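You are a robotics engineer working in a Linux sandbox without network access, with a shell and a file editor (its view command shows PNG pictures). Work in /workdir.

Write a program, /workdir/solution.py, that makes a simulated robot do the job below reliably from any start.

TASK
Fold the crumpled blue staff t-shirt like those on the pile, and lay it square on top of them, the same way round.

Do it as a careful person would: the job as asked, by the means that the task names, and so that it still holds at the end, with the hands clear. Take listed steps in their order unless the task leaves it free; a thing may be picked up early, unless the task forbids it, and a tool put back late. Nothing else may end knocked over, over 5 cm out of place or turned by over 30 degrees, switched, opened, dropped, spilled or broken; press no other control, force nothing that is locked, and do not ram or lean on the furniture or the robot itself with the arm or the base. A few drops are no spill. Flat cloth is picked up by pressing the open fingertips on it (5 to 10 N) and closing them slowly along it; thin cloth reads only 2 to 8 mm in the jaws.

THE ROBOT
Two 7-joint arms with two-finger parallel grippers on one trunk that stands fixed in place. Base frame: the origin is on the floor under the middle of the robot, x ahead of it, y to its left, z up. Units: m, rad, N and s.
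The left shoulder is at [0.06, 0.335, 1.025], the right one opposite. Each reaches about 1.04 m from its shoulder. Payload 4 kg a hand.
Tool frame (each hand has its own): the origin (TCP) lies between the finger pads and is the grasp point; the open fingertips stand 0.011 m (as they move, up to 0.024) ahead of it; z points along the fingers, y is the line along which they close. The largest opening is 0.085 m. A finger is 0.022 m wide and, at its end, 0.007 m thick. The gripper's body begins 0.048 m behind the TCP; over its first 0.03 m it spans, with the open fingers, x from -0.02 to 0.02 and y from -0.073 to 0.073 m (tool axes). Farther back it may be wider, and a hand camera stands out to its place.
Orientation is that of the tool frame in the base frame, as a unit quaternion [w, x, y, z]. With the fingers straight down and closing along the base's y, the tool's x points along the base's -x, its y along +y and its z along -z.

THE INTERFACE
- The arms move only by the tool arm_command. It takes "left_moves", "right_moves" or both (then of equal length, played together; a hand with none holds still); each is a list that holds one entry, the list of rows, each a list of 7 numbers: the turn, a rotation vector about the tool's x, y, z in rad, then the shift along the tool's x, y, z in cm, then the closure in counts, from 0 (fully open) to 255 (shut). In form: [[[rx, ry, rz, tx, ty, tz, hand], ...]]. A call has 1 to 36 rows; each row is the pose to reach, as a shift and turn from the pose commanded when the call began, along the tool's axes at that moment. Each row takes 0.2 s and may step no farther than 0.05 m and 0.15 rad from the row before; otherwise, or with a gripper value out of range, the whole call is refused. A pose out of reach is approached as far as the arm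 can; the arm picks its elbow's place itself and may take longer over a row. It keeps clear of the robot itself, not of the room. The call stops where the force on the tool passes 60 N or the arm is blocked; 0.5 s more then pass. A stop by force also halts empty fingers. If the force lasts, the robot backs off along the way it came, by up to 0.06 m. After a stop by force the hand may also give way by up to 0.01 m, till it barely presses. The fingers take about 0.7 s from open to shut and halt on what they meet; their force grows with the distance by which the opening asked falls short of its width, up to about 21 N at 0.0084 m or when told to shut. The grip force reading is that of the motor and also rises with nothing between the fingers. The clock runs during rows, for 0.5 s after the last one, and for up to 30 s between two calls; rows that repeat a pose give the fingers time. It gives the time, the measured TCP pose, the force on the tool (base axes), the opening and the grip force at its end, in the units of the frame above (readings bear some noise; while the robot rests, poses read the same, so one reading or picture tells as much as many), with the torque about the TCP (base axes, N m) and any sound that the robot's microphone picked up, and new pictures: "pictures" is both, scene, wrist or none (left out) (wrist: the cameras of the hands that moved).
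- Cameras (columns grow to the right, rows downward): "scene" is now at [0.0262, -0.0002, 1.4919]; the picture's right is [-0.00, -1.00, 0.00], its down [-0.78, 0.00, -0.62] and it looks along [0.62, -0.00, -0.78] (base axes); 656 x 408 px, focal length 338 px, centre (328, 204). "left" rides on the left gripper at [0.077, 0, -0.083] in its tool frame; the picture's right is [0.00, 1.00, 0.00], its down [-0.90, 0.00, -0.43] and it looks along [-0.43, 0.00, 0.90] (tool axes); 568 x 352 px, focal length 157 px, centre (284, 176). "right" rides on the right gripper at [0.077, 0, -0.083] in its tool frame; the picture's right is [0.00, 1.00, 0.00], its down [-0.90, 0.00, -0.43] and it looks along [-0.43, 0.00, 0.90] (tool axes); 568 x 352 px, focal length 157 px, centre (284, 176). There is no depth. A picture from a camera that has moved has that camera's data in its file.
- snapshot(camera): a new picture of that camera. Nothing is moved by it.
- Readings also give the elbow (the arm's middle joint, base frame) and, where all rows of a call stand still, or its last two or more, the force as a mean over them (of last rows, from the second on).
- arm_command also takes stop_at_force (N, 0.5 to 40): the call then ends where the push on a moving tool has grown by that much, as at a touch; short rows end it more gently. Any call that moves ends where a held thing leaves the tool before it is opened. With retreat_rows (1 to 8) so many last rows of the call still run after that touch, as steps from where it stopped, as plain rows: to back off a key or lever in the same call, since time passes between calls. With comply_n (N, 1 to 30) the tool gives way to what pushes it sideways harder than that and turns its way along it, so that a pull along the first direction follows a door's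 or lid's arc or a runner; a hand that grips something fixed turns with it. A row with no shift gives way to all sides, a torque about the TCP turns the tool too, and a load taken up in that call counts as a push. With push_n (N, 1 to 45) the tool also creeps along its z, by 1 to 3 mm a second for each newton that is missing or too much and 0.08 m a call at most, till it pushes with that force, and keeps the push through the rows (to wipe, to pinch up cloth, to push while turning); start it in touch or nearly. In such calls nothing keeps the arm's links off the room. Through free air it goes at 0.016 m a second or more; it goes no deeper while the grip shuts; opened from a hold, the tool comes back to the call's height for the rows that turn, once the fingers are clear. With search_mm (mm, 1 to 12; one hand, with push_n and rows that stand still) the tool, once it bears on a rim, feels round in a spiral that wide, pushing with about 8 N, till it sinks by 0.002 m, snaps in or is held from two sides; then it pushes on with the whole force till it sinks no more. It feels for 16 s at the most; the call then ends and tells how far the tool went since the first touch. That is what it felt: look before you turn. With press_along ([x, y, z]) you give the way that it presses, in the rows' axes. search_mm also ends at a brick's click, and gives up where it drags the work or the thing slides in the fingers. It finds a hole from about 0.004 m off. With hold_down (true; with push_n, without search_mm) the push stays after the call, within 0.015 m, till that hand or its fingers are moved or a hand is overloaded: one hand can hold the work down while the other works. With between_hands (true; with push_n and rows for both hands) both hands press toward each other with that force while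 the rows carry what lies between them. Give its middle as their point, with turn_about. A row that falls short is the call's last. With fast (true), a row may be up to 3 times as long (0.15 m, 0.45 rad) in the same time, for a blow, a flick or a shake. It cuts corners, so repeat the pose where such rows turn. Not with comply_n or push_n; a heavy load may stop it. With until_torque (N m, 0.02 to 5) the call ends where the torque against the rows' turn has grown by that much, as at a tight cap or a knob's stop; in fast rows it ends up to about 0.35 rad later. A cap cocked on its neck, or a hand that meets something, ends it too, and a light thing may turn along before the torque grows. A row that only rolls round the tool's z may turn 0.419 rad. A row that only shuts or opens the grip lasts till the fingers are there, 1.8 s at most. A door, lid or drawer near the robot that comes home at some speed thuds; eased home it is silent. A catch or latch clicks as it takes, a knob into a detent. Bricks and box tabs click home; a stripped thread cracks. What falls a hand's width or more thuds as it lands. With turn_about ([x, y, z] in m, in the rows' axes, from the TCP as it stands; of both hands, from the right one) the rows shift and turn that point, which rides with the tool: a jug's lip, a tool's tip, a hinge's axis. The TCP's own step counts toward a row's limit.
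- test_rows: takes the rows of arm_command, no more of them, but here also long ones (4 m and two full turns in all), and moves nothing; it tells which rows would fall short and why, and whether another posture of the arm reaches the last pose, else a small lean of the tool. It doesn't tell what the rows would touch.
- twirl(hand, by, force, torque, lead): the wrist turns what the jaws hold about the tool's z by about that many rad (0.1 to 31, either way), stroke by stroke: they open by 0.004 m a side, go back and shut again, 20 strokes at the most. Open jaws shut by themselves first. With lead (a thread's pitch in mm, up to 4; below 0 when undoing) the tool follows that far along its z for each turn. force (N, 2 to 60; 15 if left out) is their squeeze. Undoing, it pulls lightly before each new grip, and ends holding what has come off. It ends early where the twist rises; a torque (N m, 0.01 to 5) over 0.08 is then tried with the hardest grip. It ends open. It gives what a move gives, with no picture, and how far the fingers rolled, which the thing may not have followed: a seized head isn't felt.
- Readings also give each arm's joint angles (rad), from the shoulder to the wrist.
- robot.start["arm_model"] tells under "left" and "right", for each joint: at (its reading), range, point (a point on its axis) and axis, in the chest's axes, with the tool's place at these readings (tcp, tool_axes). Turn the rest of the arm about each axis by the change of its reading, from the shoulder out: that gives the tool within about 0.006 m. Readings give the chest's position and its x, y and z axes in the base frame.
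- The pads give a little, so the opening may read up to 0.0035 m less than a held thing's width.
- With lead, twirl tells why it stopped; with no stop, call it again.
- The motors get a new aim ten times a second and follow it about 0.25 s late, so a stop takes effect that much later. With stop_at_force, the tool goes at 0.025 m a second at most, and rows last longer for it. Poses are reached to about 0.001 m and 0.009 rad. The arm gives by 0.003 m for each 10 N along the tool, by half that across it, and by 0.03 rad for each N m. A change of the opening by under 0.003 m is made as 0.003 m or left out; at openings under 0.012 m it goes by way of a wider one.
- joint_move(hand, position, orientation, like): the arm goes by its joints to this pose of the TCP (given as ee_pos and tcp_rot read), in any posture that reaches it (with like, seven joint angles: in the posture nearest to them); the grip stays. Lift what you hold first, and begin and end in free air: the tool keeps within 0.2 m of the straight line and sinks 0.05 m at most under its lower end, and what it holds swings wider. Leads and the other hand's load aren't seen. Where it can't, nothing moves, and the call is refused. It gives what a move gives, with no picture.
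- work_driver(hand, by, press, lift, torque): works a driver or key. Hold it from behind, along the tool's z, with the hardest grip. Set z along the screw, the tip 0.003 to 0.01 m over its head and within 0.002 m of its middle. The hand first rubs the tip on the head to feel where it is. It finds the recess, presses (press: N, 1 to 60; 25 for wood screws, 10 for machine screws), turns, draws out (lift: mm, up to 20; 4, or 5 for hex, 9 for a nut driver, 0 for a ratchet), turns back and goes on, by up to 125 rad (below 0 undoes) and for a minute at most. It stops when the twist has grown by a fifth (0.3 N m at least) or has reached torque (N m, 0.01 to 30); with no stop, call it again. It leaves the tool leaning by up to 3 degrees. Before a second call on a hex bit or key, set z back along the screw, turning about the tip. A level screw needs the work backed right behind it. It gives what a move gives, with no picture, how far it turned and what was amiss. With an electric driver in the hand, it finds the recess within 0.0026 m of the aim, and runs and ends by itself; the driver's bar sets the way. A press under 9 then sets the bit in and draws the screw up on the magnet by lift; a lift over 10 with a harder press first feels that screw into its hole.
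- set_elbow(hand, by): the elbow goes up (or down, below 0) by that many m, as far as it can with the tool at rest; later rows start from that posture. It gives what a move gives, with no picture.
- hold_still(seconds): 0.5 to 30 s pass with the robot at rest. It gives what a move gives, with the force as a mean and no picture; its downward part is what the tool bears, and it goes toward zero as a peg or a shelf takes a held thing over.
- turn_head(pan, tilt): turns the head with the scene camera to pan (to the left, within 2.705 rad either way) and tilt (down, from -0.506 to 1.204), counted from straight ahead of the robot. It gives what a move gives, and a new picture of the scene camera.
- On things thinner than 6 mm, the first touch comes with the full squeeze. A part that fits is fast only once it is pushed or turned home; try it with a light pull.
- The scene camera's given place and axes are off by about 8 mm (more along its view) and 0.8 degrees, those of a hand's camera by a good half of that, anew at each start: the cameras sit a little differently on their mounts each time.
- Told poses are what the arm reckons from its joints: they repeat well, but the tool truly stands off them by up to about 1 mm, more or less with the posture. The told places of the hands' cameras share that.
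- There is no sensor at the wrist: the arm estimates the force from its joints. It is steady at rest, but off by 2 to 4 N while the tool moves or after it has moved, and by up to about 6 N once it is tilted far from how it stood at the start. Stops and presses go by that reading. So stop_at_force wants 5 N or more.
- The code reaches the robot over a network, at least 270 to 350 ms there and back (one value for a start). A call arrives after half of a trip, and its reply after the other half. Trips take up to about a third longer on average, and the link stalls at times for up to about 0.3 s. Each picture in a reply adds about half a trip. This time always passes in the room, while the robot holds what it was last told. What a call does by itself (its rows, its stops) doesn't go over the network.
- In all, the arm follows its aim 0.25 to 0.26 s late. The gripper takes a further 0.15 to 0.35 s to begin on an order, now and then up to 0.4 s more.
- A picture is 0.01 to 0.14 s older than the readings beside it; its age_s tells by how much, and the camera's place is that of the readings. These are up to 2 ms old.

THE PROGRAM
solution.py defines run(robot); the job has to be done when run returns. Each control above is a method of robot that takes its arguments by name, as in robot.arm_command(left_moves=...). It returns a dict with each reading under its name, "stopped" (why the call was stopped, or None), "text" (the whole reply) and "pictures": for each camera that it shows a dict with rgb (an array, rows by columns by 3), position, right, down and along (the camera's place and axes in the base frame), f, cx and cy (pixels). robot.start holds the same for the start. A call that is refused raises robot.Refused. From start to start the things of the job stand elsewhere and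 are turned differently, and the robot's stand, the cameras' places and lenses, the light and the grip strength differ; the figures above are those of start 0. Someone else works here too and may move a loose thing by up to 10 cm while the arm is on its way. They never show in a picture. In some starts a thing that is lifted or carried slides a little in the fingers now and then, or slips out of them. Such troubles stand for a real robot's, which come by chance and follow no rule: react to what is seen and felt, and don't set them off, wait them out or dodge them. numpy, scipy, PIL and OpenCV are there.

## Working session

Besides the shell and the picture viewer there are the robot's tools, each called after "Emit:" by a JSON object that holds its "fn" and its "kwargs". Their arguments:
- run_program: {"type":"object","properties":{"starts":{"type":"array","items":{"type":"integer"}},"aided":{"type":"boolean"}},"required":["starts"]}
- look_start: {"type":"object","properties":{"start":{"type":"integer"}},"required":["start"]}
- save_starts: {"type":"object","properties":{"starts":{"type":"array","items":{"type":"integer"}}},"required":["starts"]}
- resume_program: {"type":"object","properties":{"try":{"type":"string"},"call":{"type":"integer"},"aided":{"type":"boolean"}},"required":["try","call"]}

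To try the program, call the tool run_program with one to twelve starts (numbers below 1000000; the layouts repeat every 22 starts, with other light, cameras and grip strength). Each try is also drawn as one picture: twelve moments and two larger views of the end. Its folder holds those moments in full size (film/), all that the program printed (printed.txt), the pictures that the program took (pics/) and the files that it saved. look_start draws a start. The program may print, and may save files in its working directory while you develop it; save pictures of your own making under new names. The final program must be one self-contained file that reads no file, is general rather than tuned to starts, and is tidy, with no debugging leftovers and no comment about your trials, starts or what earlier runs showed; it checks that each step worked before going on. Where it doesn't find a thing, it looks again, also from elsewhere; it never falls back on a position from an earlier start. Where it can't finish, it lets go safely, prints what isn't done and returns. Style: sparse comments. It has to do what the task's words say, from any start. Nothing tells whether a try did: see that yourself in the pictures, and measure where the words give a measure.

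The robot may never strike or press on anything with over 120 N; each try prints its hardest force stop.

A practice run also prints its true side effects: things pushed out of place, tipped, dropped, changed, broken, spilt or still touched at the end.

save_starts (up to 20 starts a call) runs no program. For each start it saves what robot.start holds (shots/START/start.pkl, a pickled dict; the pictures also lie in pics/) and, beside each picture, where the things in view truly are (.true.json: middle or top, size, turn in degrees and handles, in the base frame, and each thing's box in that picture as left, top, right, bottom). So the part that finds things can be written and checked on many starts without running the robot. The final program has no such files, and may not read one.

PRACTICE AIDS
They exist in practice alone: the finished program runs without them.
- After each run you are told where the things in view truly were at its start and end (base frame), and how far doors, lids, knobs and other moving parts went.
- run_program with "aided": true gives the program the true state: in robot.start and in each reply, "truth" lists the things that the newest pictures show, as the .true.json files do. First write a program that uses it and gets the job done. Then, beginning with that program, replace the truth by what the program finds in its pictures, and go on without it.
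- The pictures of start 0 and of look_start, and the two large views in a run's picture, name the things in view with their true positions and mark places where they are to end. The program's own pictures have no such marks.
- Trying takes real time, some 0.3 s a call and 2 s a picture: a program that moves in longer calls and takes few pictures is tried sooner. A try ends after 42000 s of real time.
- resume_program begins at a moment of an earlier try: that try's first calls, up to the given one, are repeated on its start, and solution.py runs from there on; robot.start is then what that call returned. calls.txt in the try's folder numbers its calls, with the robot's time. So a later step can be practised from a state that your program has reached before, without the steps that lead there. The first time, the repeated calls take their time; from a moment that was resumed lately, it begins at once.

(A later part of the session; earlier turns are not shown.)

```bash
cd /workdir; sed -n 1,520p src/p4_job.py
```

```text
# ---------------------------------------------------------------- seeing the workplace

PARK = {"left": (0.48, 0.62), "right": (0.42, -0.68)}
PANS = (-0.05, -0.4, 0.3)


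class Mishap(Exception):
    """A step went wrong, so that the shirt has to be spread anew."""


class Slip(Mishap):
    """The cloth left the fingers, or a carry was stopped."""


class Moved(Exception):
    """Something no longer lies where it was seen."""


class Watcher(Rig):
    """Knows the table and the pile, and looks at the shirt."""

    def look(self, first=None):
        """Takes the hands out of sight, after the given legs, and reads a new picture."""
        for _ in range(3):
            first = first or {h: [dict(z=max(self.at[h][2], self.table + 0.14))] for h in HANDS}
            if not self.move({h: first[h] + [dict(xy=PARK[h], z=1.05, lean=(0, 0))] for h in HANDS}, "scene"):
                return self.see(self.picture("scene"))
            first = None
        raise Mishap("the arms are held up")

    def see(self, picture):
        self.view = View("scene", picture, self.mounts["scene"])
        self.top = self.view.top(self.table + 0.005)
        self.cloth, self.white, self.bare = segment(self.top)

    def search(self, find, what):
        """What find gives for the present picture, else for pictures with the head turned."""
        found = find()
        for pan in PANS[1:] + PANS[:1] if found is None else ():
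            self.see(self.robot.turn_head(pan=pan, tilt=0.9)["pictures"]["scene"])
            found = find()
            if found is not None:
                break
        if found is None:
            raise Mishap(what + " is not to be seen")
        return found

    def differs(self, picture):
        """Whether a picture, in which the arms may hide things, shows cloth where the clear one has none."""
        cloth = segment(View("scene", picture, self.mounts["scene"]).top(self.table + 0.005))[0]
        return area(grown(cloth & WORKPLACE & self.bare & ~grown(self.cloth, 0.01), -0.003)) > 0.001

    def survey(self):
        """Matches the cameras to each other and finds the table and the pile."""
        for aside in (0, 0.08, -0.08, 0):
            before, views = self.robot.turn_head(pan=PANS[0], tilt=0.9)["pictures"]["scene"], []
            for yaw in (0, PI):
                self.move({h: [dict(xy=(x, y + aside), z=1.04, yaw=SIDE[h] * yaw, grip=0)]
                           for h, (x, y) in zip(HANDS, ((0.64, 0.16), (0.66, -0.42)))}, "wrist")
                views += [View(h, self.picture(h)) for h in HANDS]
            self.move({h: [dict(xy=PARK[h], z=1.05, yaw=SIDE[h] * PI / 2)] for h in HANDS}, "scene")
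            views.append(View("scene", self.picture("scene")))
            found = adjust(views, common_height(views[-1], views[1]))
            if found:
                spots, self.mounts = found
                self.table = np.percentile(spots[:, 2], 10) - 0.003
                self.see(views[-1].picture)
                if not self.differs(before):
                    break
        else:
            raise Mishap("the cameras show no shirts at rest")
        self.feel_table()
        self.see(views[-1].picture)
        self.find_edges(View("left", views[0].picture, self.mounts["left"]))
        self.print_z = self.table + 0.035
        self.find_pile()
        on_print = (abs(self.pile.local(spots[:, :2]) + [PILE_PRINT_DROP, 0]) < [0.05, 0.1]).all(1)
        if on_print.sum() >= 4:
            self.print_z = np.median(spots[on_print, 2])
        self.pile_top = self.table + 0.039

    def feel_table(self):
        room = np.minimum(ndi.distance_transform_edt(self.bare & WORKPLACE) * CELL, 0.06)
        spot = MAP.reshape(-1, 2)[np.argmax(room - 0.1 * np.linalg.norm(MAP - (0.68, 0.35), axis=2))]
        self.move({"left": [dict(xy=spot, z=self.table + 0.12, grip=SHUT), dict(z=self.table + 0.035, pace=0.03)]})
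        if self.move({"left": [dict(z=self.table - 0.03, pace=0.005)]}, stop_at_force=6):
            self.table = self.measured("left")[0][2] - 0.007

    def find_edges(self, above):
        """The table's near and left edges. Its near face, which the head sees, is hidden from above."""
        table = largest(grown(grown(self.bare | self.cloth, 0.01), -0.01))
        cloth, _, bare = segment(above.top(self.table))
        middle = table & (abs(MAP[..., 0] - 0.78) < 0.15)
        self.left_edge = np.median(np.where(middle, MAP[..., 1], -1).max(1)[middle.any(1)])
        middle = largest(table & grown(grown(bare | cloth, 0.01), -0.01)) & (abs(MAP[..., 1] - 0.15) < 0.25)
        self.near_edge = np.median(np.where(middle, MAP[..., 0], 2).min(0)[middle.any(0)])

    @staticmethod
    def marks(view, z):
        top = view.top(z)
        cloth, white, _ = segment(top)
        return prints(top, white & WORKPLACE), cloth

    def find_pile(self):
        def find():
            marks, cloth = self.marks(self.view, self.print_z)
            piles = [m.shifted([PILE_PRINT_DROP, 0]) for m in marks]
            beside = [sample(cloth, p.at(rim(box(FOLDED + 0.1))[0])).mean() for p in piles]
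            return piles[np.argmin(beside)] if piles and min(beside) < 0.35 else None
        self.pile = self.search(find, "the pile")

    def check_pile(self):
        """Finds the pile anew if it no longer fills its place; the shirt may hide its print."""
        if sample(self.cloth, self.pile.at(rim(box(FOLDED - 0.04))[0])).mean() < 0.95:
            self.find_pile()

    def pile_cover(self):
        """What the pile hides in the top view."""
        foot, eye = self.pile.at(box(FOLDED + 0.02)), self.view.position
        top = eye[:2] + (foot - eye[:2]) * (eye[2] - self.table) / (eye[2] - self.pile_top)
        return filled(cv2.convexHull(np.vstack([foot, top]).astype(np.float32))[:, 0])

    def shirt(self):
        def find():
            mask = largest(self.cloth & WORKPLACE & ~self.pile_cover())
            return mask if area(mask) > 0.01 else None
        return self.search(find, "the shirt")

    def mark(self, z, near):
        """The shirt's print and the cloth's mask, seen from straight above, where the folds' height does not skew them."""
        h, spot = HANDS[int(near[1] < 0)], np.array(near)
        for aside in ((0.07, 0), (-0.07, 0.08), (0, -0.16), (0, 0)):
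            self.move({h: [dict(xy=spot - (0.056, 0), z=z + 0.28, yaw=SIDE[h] * PI, lean=(0.2, 0), grip=0), {}]}, "wrist")
            self.above = View(h, self.picture(h), self.mounts[h])
            marks, cloth = self.marks(self.above, z)
            mark = min(marks, key=lambda m: np.linalg.norm(m.origin - near), default=None)
            if mark is None or np.linalg.norm(mark.origin - near) > 0.16:
                spot = spot + aside
            elif np.linalg.norm(mark.origin - spot) > 0.05:
                spot = mark.origin
            else:
                return mark.shifted([0, 0.004]), cloth
        raise Mishap("the shirt's print is not to be seen")

    def heights(self, mark, base, across):
        """Takes more pictures round the one from above; gives spots in a band along the shirt, and their heights."""
        h, views = self.above.name, [self.above]
        middle = self.at[h][:2] + 0.03 * mark.axes[0]
        for aside in ((0.02, 0.075), (0.085, -0.02), (-0.035, -0.06)):
            self.move({h: [dict(xy=middle + aside), {}]}, "wrist")
            views.append(View(h, self.picture(h), self.mounts[h]))
        spots = mark.at(np.moveaxis(np.mgrid[-0.11:0.17:0.002, across[0]:across[1]:0.002], 0, -1))
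        return spots, relief(views, spots, base + np.arange(0, 0.07, 0.002)) - base

    def check_smooth(self, mark, base, across, limit):
        """Limits the height of the band, but for its end on the cross fold's bulge."""
        height = np.percentile(self.heights(mark, base, across)[1][10:], 98)
        if height > limit:
            raise Mishap(f"the shirt has wrinkles, {height:.3f} m high")

    def on_table(self, spot):
        clear = (abs(self.pile.local(spot)) > FOLDED / 2 + 0.048).any()
        return clear and spot[0] > self.near_edge + 0.022 and spot[1] < self.left_edge - 0.022


# ---------------------------------------------------------------- handling cloth

# Pinches: closure to begin with, push (N) and rows to close in. Only slow fingers take a second layer along.
LIGHT, FIRM, DEEP = (130, 6, 2), (105, 8, 2), (80, 10, 8)
HELD, ONE_LAYER, TWO_LAYERS, TWO_TAUT = 0.001, 0.0022, 0.0059, 0.0052
DUCK = 0.65


class Handler(Watcher):
    """Pinches, lifts and lays cloth. A line is a pose whose x runs from the right hand to the left one."""

    def grab(self, spots, yaws, z, pinch, doubled=None):
        """Pinches the cloth at height z; the hand named as doubled has to get two layers."""
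        opening, push, rows = pinch
        ducks = [h for h in spots if any(p[0] - spots[h][0] > 0.15 and abs(p[1] - spots[h][1]) < 0.22 for p in spots.values())]
        leans = {h: level_lean(h, np.r_[spots[h], z + 0.01], yaws[h], DUCK * (h in ducks)) for h in spots}
        if any(lean is None for lean in leans.values()):
            raise Mishap("the cloth is out of reach")
        self.move({h: [dict(xy=spots[h], z=z + 0.1, yaw=yaws[h], lean=leans[h], grip=opening)] for h in spots}, "scene")
        if self.differs(self.picture("scene")):
            raise Moved
        if any(np.linalg.norm(self.measured(h)[0][:2] - spots[h]) > 0.02 for h in spots):
            raise Mishap("the cloth is out of reach")
        hands = list(spots)
        for again in range(4 if doubled else 3):
            self.move({h: [dict(z=z + 0.009 + 0.008 * np.linalg.norm(leans[h]), pace=0.03)] for h in hands})
            self.press(hands, SHUT, push + again, rows)
            hands = [h for h in hands if self.gap(h) < (TWO_LAYERS if h == doubled else ONE_LAYER)]
            if not hands:
                return
            if doubled in hands:
                self.press([doubled], opening, 6)
            inward = {h: 0.007 * (h == doubled) * unit(sum(spots.values()) - 2 * spots[h]) for h in hands}
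            self.move({h: [dict(by=(0, 0, 0.004), grip=opening), dict(z=z + 0.04, grip=opening - 20 * (again + 1) * (h != doubled)),
                           dict(by=(*inward[h], 0))] for h in hands})
        raise Mishap("the cloth could not be pinched")

    def press(self, hands, closure, push, rows=2):
        """Slides the fingertips along the cloth: closing gathers a pleat, and opening spreads it again."""
        for n in (rows, max(rows // 2, 2), 2):
            down = unit(sum(-self.aim[h][1][2] for h in hands))
            if not self.move({h: [dict(grip=closure, rows=n)] for h in hands}, push_n=push, press_along=down.tolist()):
                return
            for h in hands:
                self.at[h][4] = self.closure(h)

    def holds(self, h):
        return self.at[h][4] == SHUT and self.gap(h) > HELD

    def carry(self, ways):
        why = self.move(ways)
        if why or not all(map(self.holds, ways)):
            raise Slip(why or "the shirt slipped from the fingers")

    def check_doubled(self, h):
        if self.gap(h) < TWO_TAUT:
            raise Slip("the lower layer slipped from the fingers")

    def line(self):
        """The line between the hands, and half their spacing."""
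        left, right = (self.at[h][:2] for h in HANDS)
        return Pose((left + right) / 2, bearing(left - right)), np.linalg.norm(left - right) / 2

    def lift(self, goal, y, z, leans=()):
        """Raises the cloth and turns it, till the hands are at the goal line's y."""
        (now, half), z0 = self.line(), self.at["left"][2] + 0.025
        turn, end = wrapped(goal.angle - now.angle), goal.at([0, y])
        ways = {h: [dict(by=(0, 0, 0.025))] for h in HANDS}
        for h in HANDS:
            lean = self.at[h][5:]
            for f in (1 / 3, 2 / 3, 1):
                line = Pose(now.origin + f * (end - now.origin), now.angle + f * turn)
                ways[h].append(dict(xy=line.at([SIDE[h] * (half + 0.005 * f), 0]), z=z0 + f * (z - z0), yaw=self.at[h][3] + f * turn,
                                    lean=lean + f * (np.array(dict(leans).get(h, 0)) - lean)))
        self.carry(ways)

    def stretch(self, most):
        along = np.r_[self.line()[0].axes[0], 0]
        self.move({h: [dict(by=SIDE[h] * most * along, pace=0.005)] for h in HANDS}, stop_at_force=5)
        if not all(map(self.holds, HANDS)):
            raise Slip("the shirt slipped from the fingers")

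    def lay(self, goal, path, leans=()):
        """Draws the hanging cloth through points (y, z) of the goal line, lets go and looks."""
        half = self.line()[1] - 0.002
        ways = {h: [dict(xy=goal.at([SIDE[h] * half, y]), z=z) for y, z in path] for h in HANDS}
        self.carry({h: way[:-2] + [dict(way[-2], lean=dict(leans).get(h, (0, 0)))] for h, way in ways.items()})
        self.carry({h: [dict(way[-1], pace=0.03)] for h, way in ways.items()})
        onward = np.sign(path[-1][0] - path[-2][0])
        self.look({h: [dict(grip=130), dict(by=np.r_[[0.01 * SIDE[h], 0.025 * onward] @ goal.axes, 0.012]),
                       dict(by=(-0.025, 0, 0.045) if h in dict(leans) else (0, 0, 0.08))] for h in HANDS})

    def free_span(self):
        """The stretch of table left of the pile."""
        return self.pile.at(box(FOLDED))[:, 1].max(), self.left_edge

    def drag_out(self, h):
        """Lays what one hand holds out in a row across the table."""
        right, left = self.free_span()
        start, end = (right + 0.18, left - 0.1) if h == "left" else (min(left - 0.14, 0.3), right + 0.16)
        x = self.near_edge + 0.17
        self.move({h: [dict(by=(0, 0, 0.03)), dict(xy=(x, start), z=self.table + 0.74, yaw=SIDE[h] * PI, lean=(0, 0)),
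                       dict(xy=(x, end), z=self.table + 0.05)]})
        self.move({h: [dict(grip=60), dict(by=(0, 0.03 * SIDE[h], 0.02)), dict(by=(0, 0, 0.1))]})

    def slide_pile(self, goal):
        """Pushes the pile sideways to a pose by its lower edge, with the open fingertips."""
        way = np.sign(self.pile.local(goal.origin)[1])
        toward, lean = way * goal.axes[1], 0.3 if way < 0 else 0.05
        touch, end = (p.at([0, -way * (FOLDED[1] / 2 + 0.012 - 0.025 * lean)]) for p in (self.pile, goal))
        self.move({"right": [dict(xy=touch - 0.045 * toward, z=self.pile_top + 0.08, yaw=goal.angle - PI / 2, grip=0,
                                  lean=lean * toward)]}, "scene")
        if self.differs(self.picture("scene")):
            raise Moved
        self.move({"right": [dict(z=self.table + 0.025, pace=0.025)]})
        if not self.move({"right": [dict(z=self.table - 0.001, pace=0.01)]}):
            self.move({"right": [dict(xy=touch - 0.012 * toward, pace=0.015), dict(xy=touch + 0.018 * toward, pace=0.004),
                                 dict(xy=end, pace=0.02)]})
        self.look({"left": [{}, {}], "right": [dict(by=np.r_[-0.025 * toward, 0.005]), dict(z=self.pile_top + 0.1)]})


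# ---------------------------------------------------------------- the job

FIRST_RUN = 0.555
CROSS_FOLD = 0.335
CROSS_REACH = (0.218, 0.195)
RIGHT_FOLD, LEFT_FOLD = 0.131, 0.144
FROM_FOLD, FROM_HEM, FROM_COLLAR = 0.032, 0.047, 0.082
GATHER = 0.026
OVERSHOOT = 0.038
BOTH_REACH, PILE_ANGLE = -0.19, -0.05
ATTEMPTS = 6


class Job(Handler):

    def __init__(self, robot):
        super().__init__(robot)
        self.home, self.under, self.tried, self.swept = None, None, [], False

    def insist(self, step):
        """Runs a step, and again after a new look if something was moved meanwhile."""
        for _ in range(4):
            try:
                return step()
            except Moved:
                self.look()
        raise Mishap("things keep moving")

    def try_grab(self, spots, yaws, z, pinch):
        """Whether a grab worked; spots where it did not are not tried again."""
        try:
            self.grab(spots, yaws, z, pinch)
        except Mishap:
            self.tried += [(spot,) for h, spot in spots.items() if not self.holds(h)]
            return False
        return True

    def spread(self):
        """Lifts and lays the shirt till it lies flat, print up, across the table; gives its pose."""
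        self.tried = []
        for _ in range(14):
            try:
                pose = self.insist(self.spread_once)
            except Slip:
                pose = self.recover()
            if pose:
                return pose
        raise Mishap("the shirt would not lie flat")

    def spread_once(self):
        self.check_pile()
        mask = self.shirt()
        pose = fit_shirt(mask)
        flat = self.lying_flat(pose, mask)
        if flat and self.cross_spots(flat):
            return None if self.sweep_flap(flat, mask) else flat
        side = self.side_spots(pose, mask) if area(mask) > 0.2 else None
        spots, yaws = side or self.corner_spots(mask)
        if not self.try_grab(spots, yaws, self.table, FIRM if side else LIGHT) or len(spots) == 1:
            return self.recover()
        y, z, half = np.mean(self.free_span()), self.table, self.line()[1]
        run, height, slant = FIRST_RUN, 0.68, 0
        if side:
            left, right = pose.local([spots[h] for h in HANDS])
            y += 0.03 * np.sign(right[0] - left[0])
            run, height = 0.217 + abs(left[1] + right[1]) / 2, 0.41 + abs(left[1] + right[1]) / 2
            slant = (abs(right[1]) - abs(left[1])) / abs(right[0] - left[0])
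        goal = Pose((self.near_edge + run, y), PI / 2 + slant)
        self.lift(goal, run + 0.09, z + height)
        self.stretch(0.05 if side else max(0.385 - half, 0.02))
        ends = {h: goal.at([SIDE[h] * self.line()[1], 0]) for h in HANDS}
        beyond = max(0, *(p[0] - farthest(h, p[1], z + 0.04) for h, p in ends.items()))
        goal, run = goal.shifted([0, beyond]), run - beyond
        self.tried, self.swept = [tuple(ends.values())], False
        self.lay(goal, [(run + 0.07, z + 0.38), (0.25, z + 0.17), (0.03, z + 0.06), (0, z + (0.025 if side else 0.04))])

    def sweep_flap(self, pose, mask):
        """Brushes the far edge open if it lies turned over, as it would be caught in the cross fold."""
        far = -np.sign(pose.angle)
        width = 0.001 * sample(mask, pose.at([(CROSS_FOLD - LENGTH, far * d) for d in np.arange(0, 0.26, 0.001)])).sum()
        if self.swept or width > HALF_BODY - 0.022:
            return False
        self.swept, z = True, self.table + 0.012
        downs = dict(zip(HANDS, (-0.32, -0.57)[::int(-far)]))
        self.move({h: [dict(xy=pose.at([d, far * (2 * width - HALF_BODY - 0.03)]), z=z + 0.06, yaw=SIDE[h] * PI, grip=0, lean=(0.6, 0)),
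                       dict(z=z, pace=0.02), dict(xy=pose.at([d, far * (HALF_BODY + 0.015)]), pace=0.015)] for h, d in downs.items()})
        self.look({h: [dict(by=(0.01, 0, 0.03)), dict(by=(-0.05, 0, 0.07))] for h in HANDS})
        return True

    def lying_flat(self, pose, mask):
        """The pose as collar and print have it, if the shirt's body lies flat, print up and across the table."""
        edge, model = Edge(mask), rim(SHIRT)
        x, y = model[0].T
        collar, hem = part(model, (x > -0.1) & (abs(y) < 0.17)), part(model, (x < 0.005 - LENGTH) & (abs(y) < 0.18))
        pose = Pose(edge.snap(collar, pose).origin, pose.angle)
        body = filled(pose.at(box((LENGTH - 0.13, 0.37)) - [0.03 + LENGTH / 2, 0]))
        letters = self.white & filled(pose.at(box((0.13, 0.22)) - [PRINT_DROP, 0]))
        fits = edge.matches(collar, pose, 0.016).mean() > 0.75 and edge.matches(hem, pose, 0.028).mean() > 0.85
        if area(letters) < 0.003 or not fits or mask[body].mean() < 0.985 or abs(np.cos(pose.angle)) > 0.35:
            return None
        return pose.shifted([0.6 * (pose.local(MAP[letters])[:, 0].mean() + PRINT_DROP), 0])

    def side_spots(self, pose, mask):
        """A shoulder and the hem's corner on the same side of a shirt that lies roughly open, with their yaws."""
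        edge, model, choices, inner = Edge(mask), rim(SHIRT), [], grown(mask, -0.016)
        if edge.matches(model, pose, 0.016).mean() < 0.35:
            return None

        def spot(local, within=HALF_SPAN):
            near = part(model, (np.linalg.norm(model[0] - local, axis=1) < 0.17) & (abs(model[0][:, 1]) <= within))
            there = edge.snap(near, pose)
            p = nearest_in(inner, there.at(local))
            good = edge.matches(near, there).mean() > 0.55 and abs(wrapped(there.angle - pose.angle)) < 0.5
            return p if good and np.linalg.norm(p - there.at(local)) < 0.04 and self.on_table(p) else None

        for s in (1, -1):
            uppers = [(spot((-0.12, 0.25 * s)), 0.25), (spot((-0.092, 0.208 * s)), 0.1), (spot((-0.08, 0.175 * s), 0.2), 0)]
            lowers = [(spot((0.017 - LENGTH, 0.21 * s)), 0.5), (spot((0.12 - LENGTH, 0.205 * s)), 0)]
            for (a, p), (b, q) in itertools.product(uppers, lowers):
                if a is not None and b is not None and np.linalg.norm(a - b) > 0.4:
                    choices.append((a, b, p + q - (a + b)[0]))
        return self.best_hold(choices)

    def free_corners(self, mask):
        """The corners on the table where no pinch has failed, the best first."""
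        failed = [t[0] for t in self.tried if len(t) == 1]
        return sorted((c for c in corners(self.top, mask) if self.on_table(c[0])
                       and all(np.linalg.norm(c[0] - p) > 0.03 for p in failed)), key=lambda c: -c[1])

    def corner_spots(self, mask):
        """Two corners with most of the cloth to one side of them, else one, with their yaws."""
        found, cloth, choices = self.free_corners(mask), MAP[mask][::7], []
        for (a, p), (b, q) in itertools.combinations(found, 2):
            apart = np.linalg.norm(a - b)
            share = (Pose(a, bearing(b - a)).local(cloth)[:, 1] > 0).mean()
            repeat = any(len(t) == 2 and cKDTree(t).query([a, b])[0].max() < 0.1 for t in self.tried)
            if apart > 0.22:
                choices.append((a, b, p + q - 3 * min(share, 1 - share) - 2 * (a + b)[0] - 6 * max(0.32 - apart, 0) - 3 * repeat))
        return self.best_hold(choices) or self.single_hold([p for p, _ in found] + list(filter(self.on_table, cloth[::20])))

    def single_hold(self, spots):
        """The first of the spots that a hand can take, with its yaw."""
        for p in spots:
            h = HANDS[int(p[1] < 0.05)]
            yaw = self.pinch_yaw(h, p, SIDE[h] * PI / 2)
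            if yaw is not None:
                return {h: p}, {h: yaw}
        raise Mishap("no part of the shirt is within reach")

    def pinch_yaw(self, h, spot, best):
        """The yaw nearest to the best one with which a hand can pinch at a spot."""
        yaws = [best + SIDE[h] * off for off in sorted(np.arange(0, 3.2, 0.2), key=lambda off: np.sin(off) + 0.03 * off)]
        return next((yaw for yaw in yaws if -0.3 < SIDE[h] * yaw < 5.2 and level_lean(h, np.r_[spot, self.table + 0.01], yaw) is not None), None)

    def best_hold(self, choices):
        """The best of the pairs (spot, spot, merit) that the hands can take without crossing."""
        for a, b, _ in sorted(choices, key=lambda c: -c[2]):
            for spots in (dict(zip(HANDS, pair)) for pair in sorted([(a, b), (b, a)], key=lambda pair: -pair[0][1])):
                angle = bearing(spots["left"] - spots["right"])
                yaws = {h: self.pinch_yaw(h, spots[h], angle - PI * (h == "right")) for h in HANDS}
                if angle > 0 and None not in yaws.values():
                    return spots, yaws
        return None

    def cross_spots(self, pose):
        """Where the hands take the cross fold: the left one on the far side, short of the edge that was held."""
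        line = Pose(pose.at([CROSS_FOLD - LENGTH, 0]), pose.angle - np.sign(pose.angle) * PI / 2)
        near = np.clip(line.origin[0] - self.near_edge - 0.03, CROSS_REACH[0] - 0.015, CROSS_REACH[0])
        yaws = {h: line.angle + SIDE[h] * PI for h in HANDS}
        for far in CROSS_REACH[1] - np.array([0, 0.01, 0.02]):
            spots = {"left": line.at([far, 0]), "right": line.at([-near, 0])}
            if all(self.on_table(p) and level_lean(h, np.r_[p, self.table + 0.01], yaws[h]) is not None for h, p in spots.items()):
                return spots, yaws
        return None

    def fold_across(self, pose):
        """Tucks the hem's half under the collar's half; the near sleeve, hanging off the table, draws its side flat."""
        self.grab(*self.cross_spots(pose), self.table, FIRM)
        way, z = np.sign(pose.angle), self.table
        goal = Pose((self.near_edge - 0.012 + self.line()[1], 0.035 if way > 0 else 0.38), 0)
        self.lift(goal, way * 0.45, z + 0.385, {"left": (0, -0.3), "right": (0, 0.4)} if way > 0 else {})
        self.stretch(0.006)
        self.lay(goal, [(way * y, z + h) for y, h in ((0.45, 0.37), (0.33, 0.295), (0.05, 0.048), (0, 0.021))])
        self.expected = goal.at([0, way * 0.12])

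    def fetch_pile(self):
        for _ in range(3):
            self.find_pile()
            home = self.home or Pose(self.pile.origin, self.pile.angle + np.clip(PILE_ANGLE - self.pile.angle, -0.1, 0.1))
            there = abs(self.pile.origin[1] - BOTH_REACH) < 0.02
            if not there:
                self.slide_pile(Pose((self.pile.origin[0], BOTH_REACH), home.angle))
            self.home = home
            if there:
                return
        raise Mishap("the pile would not slide")

    def side_holds(self):
        """How far above the print the hands take a side: by the cross fold, and short of the hem's end."""
        hem = LENGTH - PRINT_DROP - 2 * self.fold_drop
        return FROM_FOLD - self.fold_drop, min(hem - FROM_HEM, PRINT_DROP - FROM_COLLAR)

    def take_side(self, mark, across, z, far_hand):
        """Pinches both layers of the cross-folded shirt on a line along it."""
        near_hand = HANDS[far_hand == "left"]
        spots = {h: mark.at([x, across]) for h, x in zip((near_hand, far_hand), self.side_holds())}
        self.grab(spots, {h: SIDE[h] * ((SIDE[h] * (mark.angle + PI)) % (2 * PI)) for h in HANDS}, z, DEEP, far_hand)

    def measure_fold(self):
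        """The print of the cross-folded shirt; notes how far below it the fold lies."""
        mark, cloth = self.mark(self.table + 0.01, self.expected)
        depth = np.arange(0.05, 0.25, 0.001)
        inside = sample(cloth, mark.at(np.stack(np.meshgrid(-depth, np.linspace(-0.1, 0.1, 9)), -1))) > 0.5
        self.fold_drop = depth[0] + 0.001 * np.median(inside.cumprod(1).sum(1))
        if abs(PRINT_DROP + self.fold_drop - FOLDED[0]) > 0.025:
            raise Mishap("the cross fold is out of place")
        return mark

    def turn_collar_away(self):
        """Lifts the shirt by its left side, which smooths the right one, and lays it as the pile lies."""
        mark = self.measure_fold()
        if mark.angle < 0:
            return
        self.check_smooth(mark, self.table, (0, 0.15), 0.027)
        self.take_side(mark, RIGHT_FOLD, self.table, "left")
        goal, z = Pose((self.near_edge + 0.065 + self.line()[1], 0.33), 0), self.table
        self.lift(goal, -0.47, z + 0.55, {"right": (0.3, 0.3)})
        self.check_doubled("left")
        self.lay(goal, [(-0.47, z + 0.52), (-0.055, z + 0.06), (0, z + 0.02)], {"right": (0.3, 0)})
        self.expected = goal.at([-0.02, -0.11])

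    def over_pile(self, across):
```

```bash
cd /workdir; sed -n 520,644p src/p4_job.py; cat src/dev_tail.py
```

```text
    def over_pile(self, across):
        """The line above the pile on which the hands end, for a shirt that is to lie in its middle."""
        return Pose(self.pile.at([np.mean(self.side_holds()) - (PRINT_DROP - self.fold_drop) / 2, across]), self.pile.angle + PI)

    def lay_on_pile(self):
        """Lifts the shirt by its right fold line and lays it on the pile, with the right side under it."""
        self.check_pile()
        mark = self.measure_fold()
        self.check_smooth(mark, self.table, (-0.15, -0.04), 0.031)
        self.take_side(mark, -RIGHT_FOLD, self.table, "right")
        goal, z = self.over_pile(GATHER - RIGHT_FOLD - OVERSHOOT), self.pile_top
        self.lift(goal, -0.48, z + 0.48, {"left": (DUCK, -0.3)})
        self.check_doubled("right")
        self.lay(goal, [(-0.47, z + 0.45), (-0.055, z + 0.06), (0, z + 0.022)], {"left": (DUCK, -0.3)})
        self.expected = self.pile.at([-PILE_PRINT_DROP, -OVERSHOOT])

    def fold_left_side(self):
        """Tucks the left side under, and draws the shirt to the pile's middle in doing so."""
        mark, z = self.mark(self.pile_top + 0.015, self.expected)[0], self.pile_top
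        across = min(LEFT_FOLD, FOLDED[1] / 2 - 0.027 - self.pile.local(mark.origin)[1])
        self.take_side(mark, across, z, "right")
        goal = self.over_pile(across - GATHER)
        self.lift(goal, 0.215, z + 0.245, {"left": (DUCK, -0.4)})
        self.lay(goal, [(0.215, z + 0.23), (0.165, z + 0.16), (0.05, z + 0.06), (0, z + 0.026)], {"left": (DUCK, 0)})

    def mark_on_pile(self):
        return self.mark(self.pile_top + 0.025, self.pile.at([-PILE_PRINT_DROP, 0]))

    def pat(self):
        """Presses the highest spots of the folded shirt down."""
        z = self.pile_top
        spots, heights = self.heights(self.mark_on_pile()[0], z, (-0.115, 0.115))
        heights = ndi.gaussian_filter(heights, 3)
        for _ in range(9):
            if heights.max() < 0.027:
                return
            spot = spots.reshape(-1, 2)[heights.argmax()]
            self.move({"right": [dict(xy=spot, z=z + 0.07, grip=160, lean=(0, 0)), dict(z=z + 0.038)]})
            self.move({"right": [dict(z=z + 0.01, pace=0.005)]}, stop_at_force=7)
            self.move({"right": [dict(z=z + 0.07)]})
            heights[np.linalg.norm(spots - spot, axis=2) < 0.04] = 0

    def inspect(self):
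        """Checks from above that the shirt lies square on the pile, which is followed by the shirt's print."""
        mark, cloth = self.mark_on_pile()
        if self.under is None:
            self.under = Pose(mark.local(self.pile.origin), self.pile.angle - mark.angle)
            self.check_smooth(mark, self.pile_top, (-0.11, 0.11), 0.037)
        self.pile = Pose(mark.at(self.under.origin), mark.angle + self.under.angle)
        off = self.under.origin - [(PRINT_DROP - self.fold_drop) / 2, 0]
        beyond = cloth & filled(self.pile.at(box(FOLDED + 0.12))) & ~filled(self.pile.at(box(FOLDED + 0.05)))
        if abs(off).max() > 0.024 or abs(self.under.angle) > 0.11 or area(beyond) > 0.0003:
            raise Mishap("the shirt does not lie square on the pile")

    def return_pile(self, find):
        for _ in range(4):
            find()
            if self.home is None or abs(self.pile.local(self.home.origin)[1]) < 0.02:
                return
            self.slide_pile(self.home)
            self.pile = self.home
        raise Mishap("the pile would not slide back")

    def recover(self):
        """Puts down what is still held, clear of the pile."""
        keep = next((h for h in HANDS if self.holds(h)), None)
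        self.move({h: [dict(grip=60), dict(z=max(self.at[h][2], self.pile_top + 0.1)), dict(xy=PARK[h], z=1.05, lean=(0, 0))]
                   for h in HANDS if h != keep})
        if keep:
            self.drag_out(keep)
        self.look()

    def uncover_pile(self):
        """Draws the shirt off the pile and out of the way of the hand that slides it."""
        self.tried = []
        for x, y in itertools.product((0.13, 0, -0.12), (0.09, -0.09)):
            mask = largest(self.cloth & WORKPLACE & ~grown(self.pile_cover(), 0.01))
            on_pile = area(mask) < 0.03
            if not on_pile and not (mask & grown(self.pile_cover(), 0.05)).any():
                return
            spots, yaws = self.single_hold([self.pile.at([x, y])] if on_pile else [p for p, _ in self.free_corners(mask)])
            self.try_grab(spots, yaws, self.pile_top if on_pile else self.table, FIRM)
            self.recover()
        raise Mishap("the shirt would not come off the pile")

    def start_over(self):
        self.recover()
        if self.home:
            self.insist(self.uncover_pile)
            self.insist(lambda: self.return_pile(self.find_pile))

    def fold(self):
        self.insist(lambda: self.fold_across(self.spread()))
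        for step in (self.fetch_pile, self.turn_collar_away, self.lay_on_pile, self.fold_left_side, self.pat):
            self.insist(step)
        self.under = None
        self.insist(lambda: self.return_pile(self.inspect))
        self.look()

    def give_up(self):
        """Lets go of the shirt and puts the pile back as well as may be."""
        self.recover()
        self.insist(lambda: self.return_pile(self.check_pile))


def run(robot):
    job, trouble = Job(robot), (Mishap, robot.Refused)
    try:
        job.survey()
    except trouble as why:
        print("Not done: the shirt is untouched, as", why)
        return
    for attempt in range(ATTEMPTS):
        try:
            job.start_over() if attempt else job.look()
            job.fold()
            print("Done: the shirt lies folded on the pile.")
            return
        except trouble as why:
            print(f"Attempt {attempt + 1} failed:", why)
    print("Not done: the shirt does not lie neatly folded on the pile.")
    try:
        job.give_up()
    except trouble as why:
        print("Nor is the pile surely back in its place:", why)


# ================= DEV
import time as _time, pickle as _pickle
np.set_printoptions(suppress=True, precision=3, linewidth=220)
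_T0 = _time.time()
DEV_PICS = True
def _truth(self, piles=False):
    s = ''
    for t in self.read.get('truth', []):
        if 'staff' in t['name']:
            s += '\n      ' + ' '.join(f'{k}={v}'.replace(' ', '') for k, v in t.items() if k not in ('name', 'box', 'centre'))
        elif piles and 'folded' in t['name']:
            s += f"\n      pile {t['centre']} {t['yaw']}"
    return s
_move = Rig.move
def _logged(self, ways, pictures='none', **o):
    import sys
    name = sys._getframe(1).f_code.co_name
    if name in ('carry', 'press'): name = sys._getframe(2).f_code.co_name
    if DEV_PICS and pictures == 'none' and name in ('stretch', 'lift'): pictures = 'scene'
    why = _move(self, ways, pictures, **o)
    s = f"[{name}] t={self.read['clock']:.1f} real={_time.time() - _T0:.0f} {(why or '')[:90]}"
    for h in ways:
        p = self.measured(h)[0]
        s += f" | {h[0]} {p} e={1000 * np.linalg.norm(p - self.at[h][:3]):.0f}/{1000 * np.linalg.norm(turn_between(self.turn_of(h, self.at[h]), self.measured(h)[1])):.0f} F={np.round(self.read[h + '_force'], 0)} g={1000 * self.gap(h):.1f}"
    txt = self.read.get('text', '')
    if 'short' in txt[:400] or 'sound' in txt or 'thud' in txt: s += '\n      TEXT ' + ' '.join(l for l in txt.split('\n') if any(w in l for w in ('short', 'sound', 'thud')))[:300]
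    print(s + (_truth(self, True) if name in ('look',) else ''), flush=True)
    return why
Rig.move = _logged
def _wrap(name):
    f = getattr(Job, name)
    def g(self, *a, **k):
        r = f(self, *a, **k)
        show = lambda v: (v.origin, round(np.degrees(v.angle), 1)) if isinstance(v, Pose) else show(v[0]) if isinstance(v, tuple) and isinstance(v[0], Pose) else v
        print('  ==', name, show(r), {'find_pile': lambda: show(self.pile), 'measure_fold': lambda: self.fold_drop, 'inspect': lambda: (show(self.under), show(self.pile)),
              'survey': lambda: (self.table, self.print_z, self.near_edge, self.left_edge)}.get(name, lambda: '')(), flush=True)
        return r
    setattr(Job, name, g)
for _n in ('survey', 'find_pile', 'mark', 'measure_fold', 'lying_flat', 'cross_spots', 'side_spots', 'corner_spots', 'differs', 'spread', 'sweep_flap', 'inspect', 'single_hold'):
    _wrap(_n)
_look = Watcher.look
def _look2(self, *a):
    _look(self, *a)
    keep = {k: v for k, v in self.__dict__.items() if k in ('mounts', 'table', 'print_z', 'pile_top', 'near_edge', 'left_edge', 'pile', 'home', 'expected', 'fold_drop', 'tried', 'swept', 'at', 'aim')}
    keep = {k: (('pose', v.origin, v.angle) if isinstance(v, Pose) else v) for k, v in keep.items()}
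    _pickle.dump(keep, open(f"state_{self.read['clock']:.1f}.pkl", 'wb'))
Watcher.look = _look2
def restore(robot, blob):
    job = Job(robot)
    for k, v in _pickle.loads(blob).items():
        if k in ('at', 'aim'): continue
        setattr(job, k, Pose(*v[1:]) if isinstance(v, tuple) and len(v) == 3 and isinstance(v[0], str) else v)
    return job

_init = Rig.__init__
def _init2(self, robot):
    _init(self, robot)
    class R:
        def __getattr__(r, k): return getattr(robot, k)
        def arm_command(r, **k):
            rep = robot.arm_command(**k)
            txt = ' '.join(l for l in rep.get('text', '').split('\n') if not any(l.startswith(w) for w in ('left_', 'right_', 'clock', 'chest', 'head', 'truth')))
            if not rep['stopped'] and any(w in txt for w in ('short', 'reach', 'clear', 'itself')): print('      SAID', txt[:420], flush=True)
            self.text = rep.get('text', '')
            return rep
    self.robot = R()
Rig.__init__ = _init2
def closeups(job):
    c = job.pile.origin
    job.move({'right': [dict(xy=PARK['right'], z=1.05, lean=(0, 0))], 'left': [dict(xy=c + [0, 0.4], z=0.95, yaw=0.5 * PI, lean=(0, -0.6), grip=0)]})
    job.move({'left': [dict(z=0.8, lean=(0, -1.3))]}, 'wrist')
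_fold = Job.fold
def _fold2(self):
    _fold(self); closeups(self)
Job.fold = _fold2

_fls = Job.take_side
def _fls2(self, mark, across, z, far):
    if z > self.table + 0.02: self.check_smooth(mark, z, (-0.11, 0.14), 1)
    _fls(self, mark, across, z, far)
Job.take_side = _fls2

_heights = Job.heights
def _heights2(self, *a):
    r = _heights(self, *a); print('  == heights', np.percentile(r[1][10:], [5, 25, 50, 75, 90, 98]), flush=True); return r
Job.heights = _heights2
```

```bash
cd /workdir; cat src/p1_view.py src/p2_shapes.py
```

```text
# ---------------------------------------------------------------- pictures

CELL = 0.0025
ORIGIN = np.array([0.2, -1.0])
MAP = ORIGIN + CELL * np.moveaxis(np.mgrid[:480, :760], 0, -1)
WORKPLACE = (abs(MAP[..., 0] - 0.78) < 0.42) & (abs(MAP[..., 1] + 0.08) < 0.75)


def cells(xy):
    """Places on the table as (column, row) of the top views."""
    return ((np.asarray(xy, float) - ORIGIN) / CELL)[..., ::-1]


def places(uv):
    return ORIGIN + CELL * np.asarray(uv, float)[..., ::-1]


def sample(image, xy):
    uv = cells(xy)
    return ndi.map_coordinates(image.astype(np.float32), [uv[..., 1], uv[..., 0]], order=1)


def disk(radius):
    n = 2 * int(round(radius / CELL)) + 1
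    return cv2.getStructuringElement(cv2.MORPH_ELLIPSE, (n, n))


def grown(mask, radius):
    return (cv2.dilate if radius > 0 else cv2.erode)(mask.astype(np.uint8), disk(abs(radius))) > 0


def filled(polygon):
    mask = np.zeros(MAP.shape[:2], np.uint8)
    cv2.fillPoly(mask, [np.round(16 * cells(polygon)).astype(np.int32)], 1, shift=4)
    return mask > 0


def largest(mask):
    labels, n = ndi.label(mask)
    return labels == 1 + np.argmax(np.bincount(labels.ravel(), minlength=2)[1:])


def area(mask):
    return mask.sum() * CELL ** 2


def nearest_in(mask, xy):
    return MAP[mask][np.argmin(np.linalg.norm(MAP[mask] - xy, axis=1))]


def outline(mask):
    contours, _ = cv2.findContours(mask.astype(np.uint8), cv2.RETR_EXTERNAL, cv2.CHAIN_APPROX_NONE)
    return ndi.gaussian_filter1d(places(max(contours, key=len)[:, 0]), 1.0, axis=0, mode="wrap")


class View:
    """A picture with its camera, whose mount may be corrected by a turn and a shift in its own axes."""

    def __init__(self, name, picture, mount=np.zeros(6)):
        self.name, self.picture = name, picture
        axes = np.array([picture[k] for k in ("right", "down", "along")], float).T
        self.position = picture["position"] + axes @ mount[3:]
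        self.axes = axes @ rotvec(mount[:3])
        self.centre = np.array([picture["cx"], picture["cy"]]) - 0.5

    def pixels(self, points):
        d = (points - self.position) @ self.axes
        return self.centre + self.picture["f"] * d[..., :2] / np.maximum(d[..., 2:], 1e-3)

    def rays(self, pixels):
        return np.c_[(pixels - self.centre) / self.picture["f"], np.ones(len(pixels))] @ self.axes.T

    def top(self, z):
        """The picture as seen from above, true for things at height z."""
        uv = self.pixels(np.dstack([MAP, np.full(MAP.shape[:2], z)])).astype(np.float32)
        return cv2.remap(self.picture["rgb"].astype(np.float32), uv[..., 0], uv[..., 1], cv2.INTER_LINEAR)


def blueness(top):
    smooth = cv2.GaussianBlur(top, (0, 0), 0.8)
    return (smooth[..., 2] - smooth[..., 0]) / (smooth[..., 2] + smooth[..., 0] + 20)


def bluest(blue):
    """The parts of a top view that are surely cloth."""
    return grown(grown(blue > max(np.percentile(blue[WORKPLACE], 97) - 0.08, 0.08), -0.015), 0.015) & WORKPLACE


def segment(top):
    """Masks of the blue cloth (with its print), of the print and of the bare table."""
    blue, light = blueness(top), top.mean(2)
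    sure = bluest(blue)
    ring = grown(sure, 0.05) & ~grown(sure, 0.015) & (light > 30)
    if not ring.any():
        return ring, ring, ring
    ring &= light >= np.median(light[ring])
    grey = np.median(blue[ring])
    share = (blue - grey) / (np.median(blue[sure]) - grey)
    cloth = grown(grown(share > 0.42, -0.003), 0.003)
    whole = ndi.binary_fill_holes(cloth)
    white = grown(whole, -0.006) & (share < 0.6) & (light > 1.4 * np.median(light[sure]))
    return whole, white, (abs(share) < 0.25) & (light > 0.55 * np.median(light[ring])) & ~whole


def common_height(a, b):
    """The height at which the cloth in two views coincides best."""
    def overlap(z):
        tops = a.top(z), b.top(z)
        one, other = (bluest(blueness(t)) for t in tops)
        return (one & other).sum() / (((one | other) & (tops[0][..., 2] > 0) & (tops[1][..., 2] > 0)).sum() + 1)
    return max(np.arange(0.6, 0.93, 0.015), key=overlap)


def tracks(views, z):
    """Spots on the cloth that several views show: rows of spot, view, pixel column and pixel row."""
    tops = [v.top(z) for v in views]
    greys = [np.log(t[..., 0] + 30) for t in tops]
    half, slack, found, spots = 11, 16, [], []
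    for top, grey in zip(tops, greys):
        near = grown(segment(top)[0], 0.005) & grown(top[..., 2] > 0, -0.04)
        corners = cv2.goodFeaturesToTrack(cv2.GaussianBlur(grey, (0, 0), 1.2), 30, 0.03, 9, mask=near.astype(np.uint8), blockSize=7)
        for u, v in [] if corners is None else corners[:, 0].astype(int):
            if min(u, v, grey.shape[1] - 1 - u, grey.shape[0] - 1 - v) < half + slack:
                continue
            patch, seen, r = grey[v - half:v + half + 1, u - half:u + half + 1], [], half + slack
            for k, other in enumerate(greys):
                score = cv2.matchTemplate(other[v - r:v + r + 1, u - r:u + r + 1], patch, cv2.TM_CCOEFF_NORMED)
                j, i = np.unravel_index(np.argmax(score), score.shape)
                if score[j, i] > 0.8 and 0 < min(i, j) and max(i, j) < 2 * slack:
                    fine = [0.5 * (s[0] - s[2]) / (s[0] - 2 * s[1] + s[2] - 1e-9) for s in (score[j, i - 1:i + 2], score[j - 1:j + 2, i])]
                    seen.append([len(spots), k, *views[k].pixels(np.r_[places(np.add([u + i - slack, v + j - slack], fine)), z])])
            if len(seen) >= 3:
                found += seen
                spots.append((u, v))
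    return np.array(found).reshape(-1, 4)


def adjust(views, z):
    """The tracked spots in space, and the mount corrections that make the views agree."""
    found, names = tracks(views, z), sorted({v.name for v in views})
    if len(found) < 30:
        return None
    spot, which = found[:, :2].astype(int).T
    spread = np.array([[0.008] * 3 + [0.008] * 3 if n == "scene" else [0.0045] * 3 + [0.004] * 3 for n in names])
    weight = np.ones(len(found))

    def misses(x):
        mounts = dict(zip(names, x.reshape(-1, 6) * spread))
        start, way = np.zeros((2, len(found), 3))
        for k, v in enumerate(views):
            v = View(v.name, v.picture, mounts[v.name])
            start[which == k], way[which == k] = v.position, v.rays(found[which == k, 2:])
        across = np.eye(3) - way[:, :, None] * way[:, None] / (way ** 2).sum(1)[:, None, None]
        A, b = np.zeros((spot.max() + 1, 3, 3)), np.zeros((spot.max() + 1, 3, 1))
        np.add.at(A, spot, weight[:, None, None] * across)
        np.add.at(b, spot, weight[:, None, None] * across @ start[..., None])
        points = np.linalg.solve(A, b)[..., 0]
        return (across @ (points[spot] - start)[..., None])[..., 0] / 0.002, points, mounts

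    x = np.zeros(spread.size)
    for scale in (4, 2, 1, 0.6, 0.4, 0.4):
        x = least_squares(lambda x: np.r_[(misses(x)[0] * np.sqrt(weight)[:, None]).ravel(), x], x).x
        weight = 1 / (1 + (misses(x)[0] ** 2).sum(1) / scale ** 2)
    return misses(x)[1:]


def relief(views, spots, levels):
    """For a grid of places, the levels at which the knit looks most alike in several views."""
    def blur(image, width):
        return cv2.GaussianBlur(image, (0, 0), width)
    greys, scores = [np.log(v.picture["rgb"].astype(np.float32).sum(2) + 30) for v in views], []
    for z in levels:
        knits = []
        for v, grey in zip(views, greys):
            uv = v.pixels(np.dstack([spots, np.full(spots.shape[:2], z)])).astype(np.float32)
            top = cv2.remap(grey, uv[..., 0], uv[..., 1], cv2.INTER_CUBIC)
            knit = np.tanh((blur(top, 0.6) - blur(top, 2)) / 0.03)
            knits.append((knit, np.sqrt(blur(knit ** 2, 3.5) + 1e-9)))
        scores.append(sum(blur(a * b, 3.5) / (p * q) for (a, p), (b, q) in itertools.combinations(knits, 2)))
    return ndi.median_filter(levels[np.argmax(scores, axis=0)], 7)


# ---------------------------------------------------------------- shapes

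# The shirt's frame: origin between the collar's peaks, x toward the collar, y to the left of that.
LENGTH, HALF_BODY, HALF_SPAN = 0.68, 0.237, 0.365
HALF_SHIRT = np.array([(-LENGTH, 0), (-LENGTH, -0.234), (-0.27, -0.243), (-0.28, -0.3), (-0.16, -HALF_SPAN),
                       (-0.06, -0.205), (0, -0.078), (-0.018, -0.04), (-0.02, 0)])
SHIRT = np.vstack([HALF_SHIRT, HALF_SHIRT[-2:0:-1] * [1, -1]])
PRINT_DROP = 0.224
FOLDED = np.array([0.36, 0.28])
PILE_PRINT_DROP = 0.048
PRINT_SKEW = 0.015


class Pose:
    """A frame on the table."""

    def __init__(self, origin, angle):
        self.origin, self.angle = np.asarray(origin, float), wrapped(angle)
        self.axes = np.array([heading(angle), heading(angle + PI / 2)])

    def at(self, local):
        return self.origin + np.asarray(local, float) @ self.axes

    def local(self, xy):
        return (np.asarray(xy, float) - self.origin) @ self.axes.T

    def shifted(self, local):
        return Pose(self.at(local), self.angle)


def box(size):
    return np.array([(-1, -1), (1, -1), (1, 1), (-1, 1)]) * np.asarray(size) / 2


def rim(polygon, step=0.005):
    """Evenly spaced points round a polygon, counterclockwise, and their outward normals."""
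    polygon = np.asarray(polygon, float)
    if cv2.contourArea(polygon.astype(np.float32), oriented=True) < 0:
        polygon = polygon[::-1]
    closed = np.vstack([polygon, polygon[:1]])
    way = np.r_[0, np.cumsum(np.linalg.norm(np.diff(closed, axis=0), axis=1))]
    points = np.c_[tuple(np.interp(np.arange(0, way[-1] - step / 2, step), way, c) for c in closed.T)]
    along = np.roll(points, -2, 0) - np.roll(points, 2, 0)
    return points, along[:, ::-1] * [1, -1] / (np.linalg.norm(along, axis=1, keepdims=True) + 1e-9)


class Edge:
    """The outline of a mask, to which model outlines are fitted."""

    def __init__(self, mask):
        self.points, self.normals = rim(outline(mask), CELL)
        self.tree = cKDTree(np.c_[self.points, 0.015 * self.normals])

    def nearest(self, model, pose):
        return self.tree.query(np.c_[pose.at(model[0]), 0.015 * model[1] @ pose.axes])

    def matches(self, model, pose, within=0.012):
        return self.nearest(model, pose)[0] < within

    def snap(self, model, pose, scales=(0.06, 0.04, 0.03, 0.02, 0.015, 0.01, 0.01, 0.007, 0.007)):
        for scale in scales:
            miss, k = self.nearest(model, pose)
            points, n = pose.at(model[0]), self.normals[k]
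            middle = points.mean(0)
            arm = points - middle
            J = np.c_[n, arm[:, 0] * n[:, 1] - arm[:, 1] * n[:, 0]]
            weighted = J.T / (1 + (miss / scale) ** 2) ** 2
            step = np.linalg.solve(weighted @ J + np.diag([0.3, 0.3, 0.01]), weighted @ ((self.points[k] - points) * n).sum(1))
            pose = Pose(Pose(middle + step[:2], step[2]).at(pose.origin - middle), pose.angle + step[2])
        return pose


def part(model, chosen):
    return model[0][chosen], model[1][chosen]


def prints(top, white):
    """The whole prints in a top view, as poses with x toward the collar."""
    labels, n = ndi.label(grown(white, 0.012))
    found = []
    for k in range(1, n + 1):
        patch, red = labels == k, top[..., 0]
        if area(patch) < 0.008:
            continue
        ground = np.median(red[patch & ~grown(white, 0.005)])
        weight = np.clip(red[patch] - ground - 0.15 * (np.percentile(red[patch], 95) - ground), 0, None)
        middle = np.average(MAP[patch], 0, weight)
        spread, axes = np.linalg.eigh(np.cov(MAP[patch].T, aweights=weight))
        up = axes[:, 0] * -np.sign(weight @ ((MAP[patch] - middle) @ axes[:, 0]) ** 3)
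        if 0.041 < spread[1] ** 0.5 < 0.062 and 0.012 < spread[0] ** 0.5 < 0.028:
            found.append(Pose(middle, bearing(up) - PRINT_SKEW))
    return found


def fit_shirt(mask):
    """The pose at which most of the spread shirt's outline lies on the mask's."""
    edge, model, middle = Edge(mask), rim(SHIRT, 0.012), MAP[mask].mean(0)
    tries = [Pose(middle, a).shifted([0.31 + dx, dy]) for a in np.arange(0, 2 * PI, PI / 8)
             for dx, dy in ((0, 0), (0.05, 0), (-0.05, 0), (0, 0.06), (0, -0.06))]
    return max((edge.snap(model, p) for p in tries), key=lambda p: np.exp(-(edge.nearest(model, p)[0] / 0.012) ** 2).sum())


def corners(top, mask):
    """Spots just inside the corners of the cloth, each with a merit that is high for sharp and smooth ones."""
    points = rim(outline(mask), CELL)[0]
    ahead, behind = np.roll(points, -12, 0) - points, np.roll(points, 12, 0) - points
    opening = np.angle((behind @ [1, 1j]) / (ahead @ [1, 1j])) % (2 * PI)
    shade = np.log(top[..., 2] + 10)
    creases = abs(ndi.gaussian_filter(shade, 1.2) - ndi.gaussian_filter(shade, 3))
    inner, found = grown(mask, -0.012), []
    for k in np.flatnonzero((opening == ndi.minimum_filter1d(opening, 25, mode="wrap")) & (opening < 2.4)):
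        inward = unit(ahead[k] + behind[k])
        spot = points[k] + inward * min(0.019 / np.sin(opening[k] / 2), 0.04)
        near = inner & (np.linalg.norm(MAP - spot, axis=2) < 0.035)
        if near.sum() > 20:
            found.append((spot, -max(opening[k] - 1.7, 0) - min(20 * creases[near].mean(), 1.0)))
    return found
```

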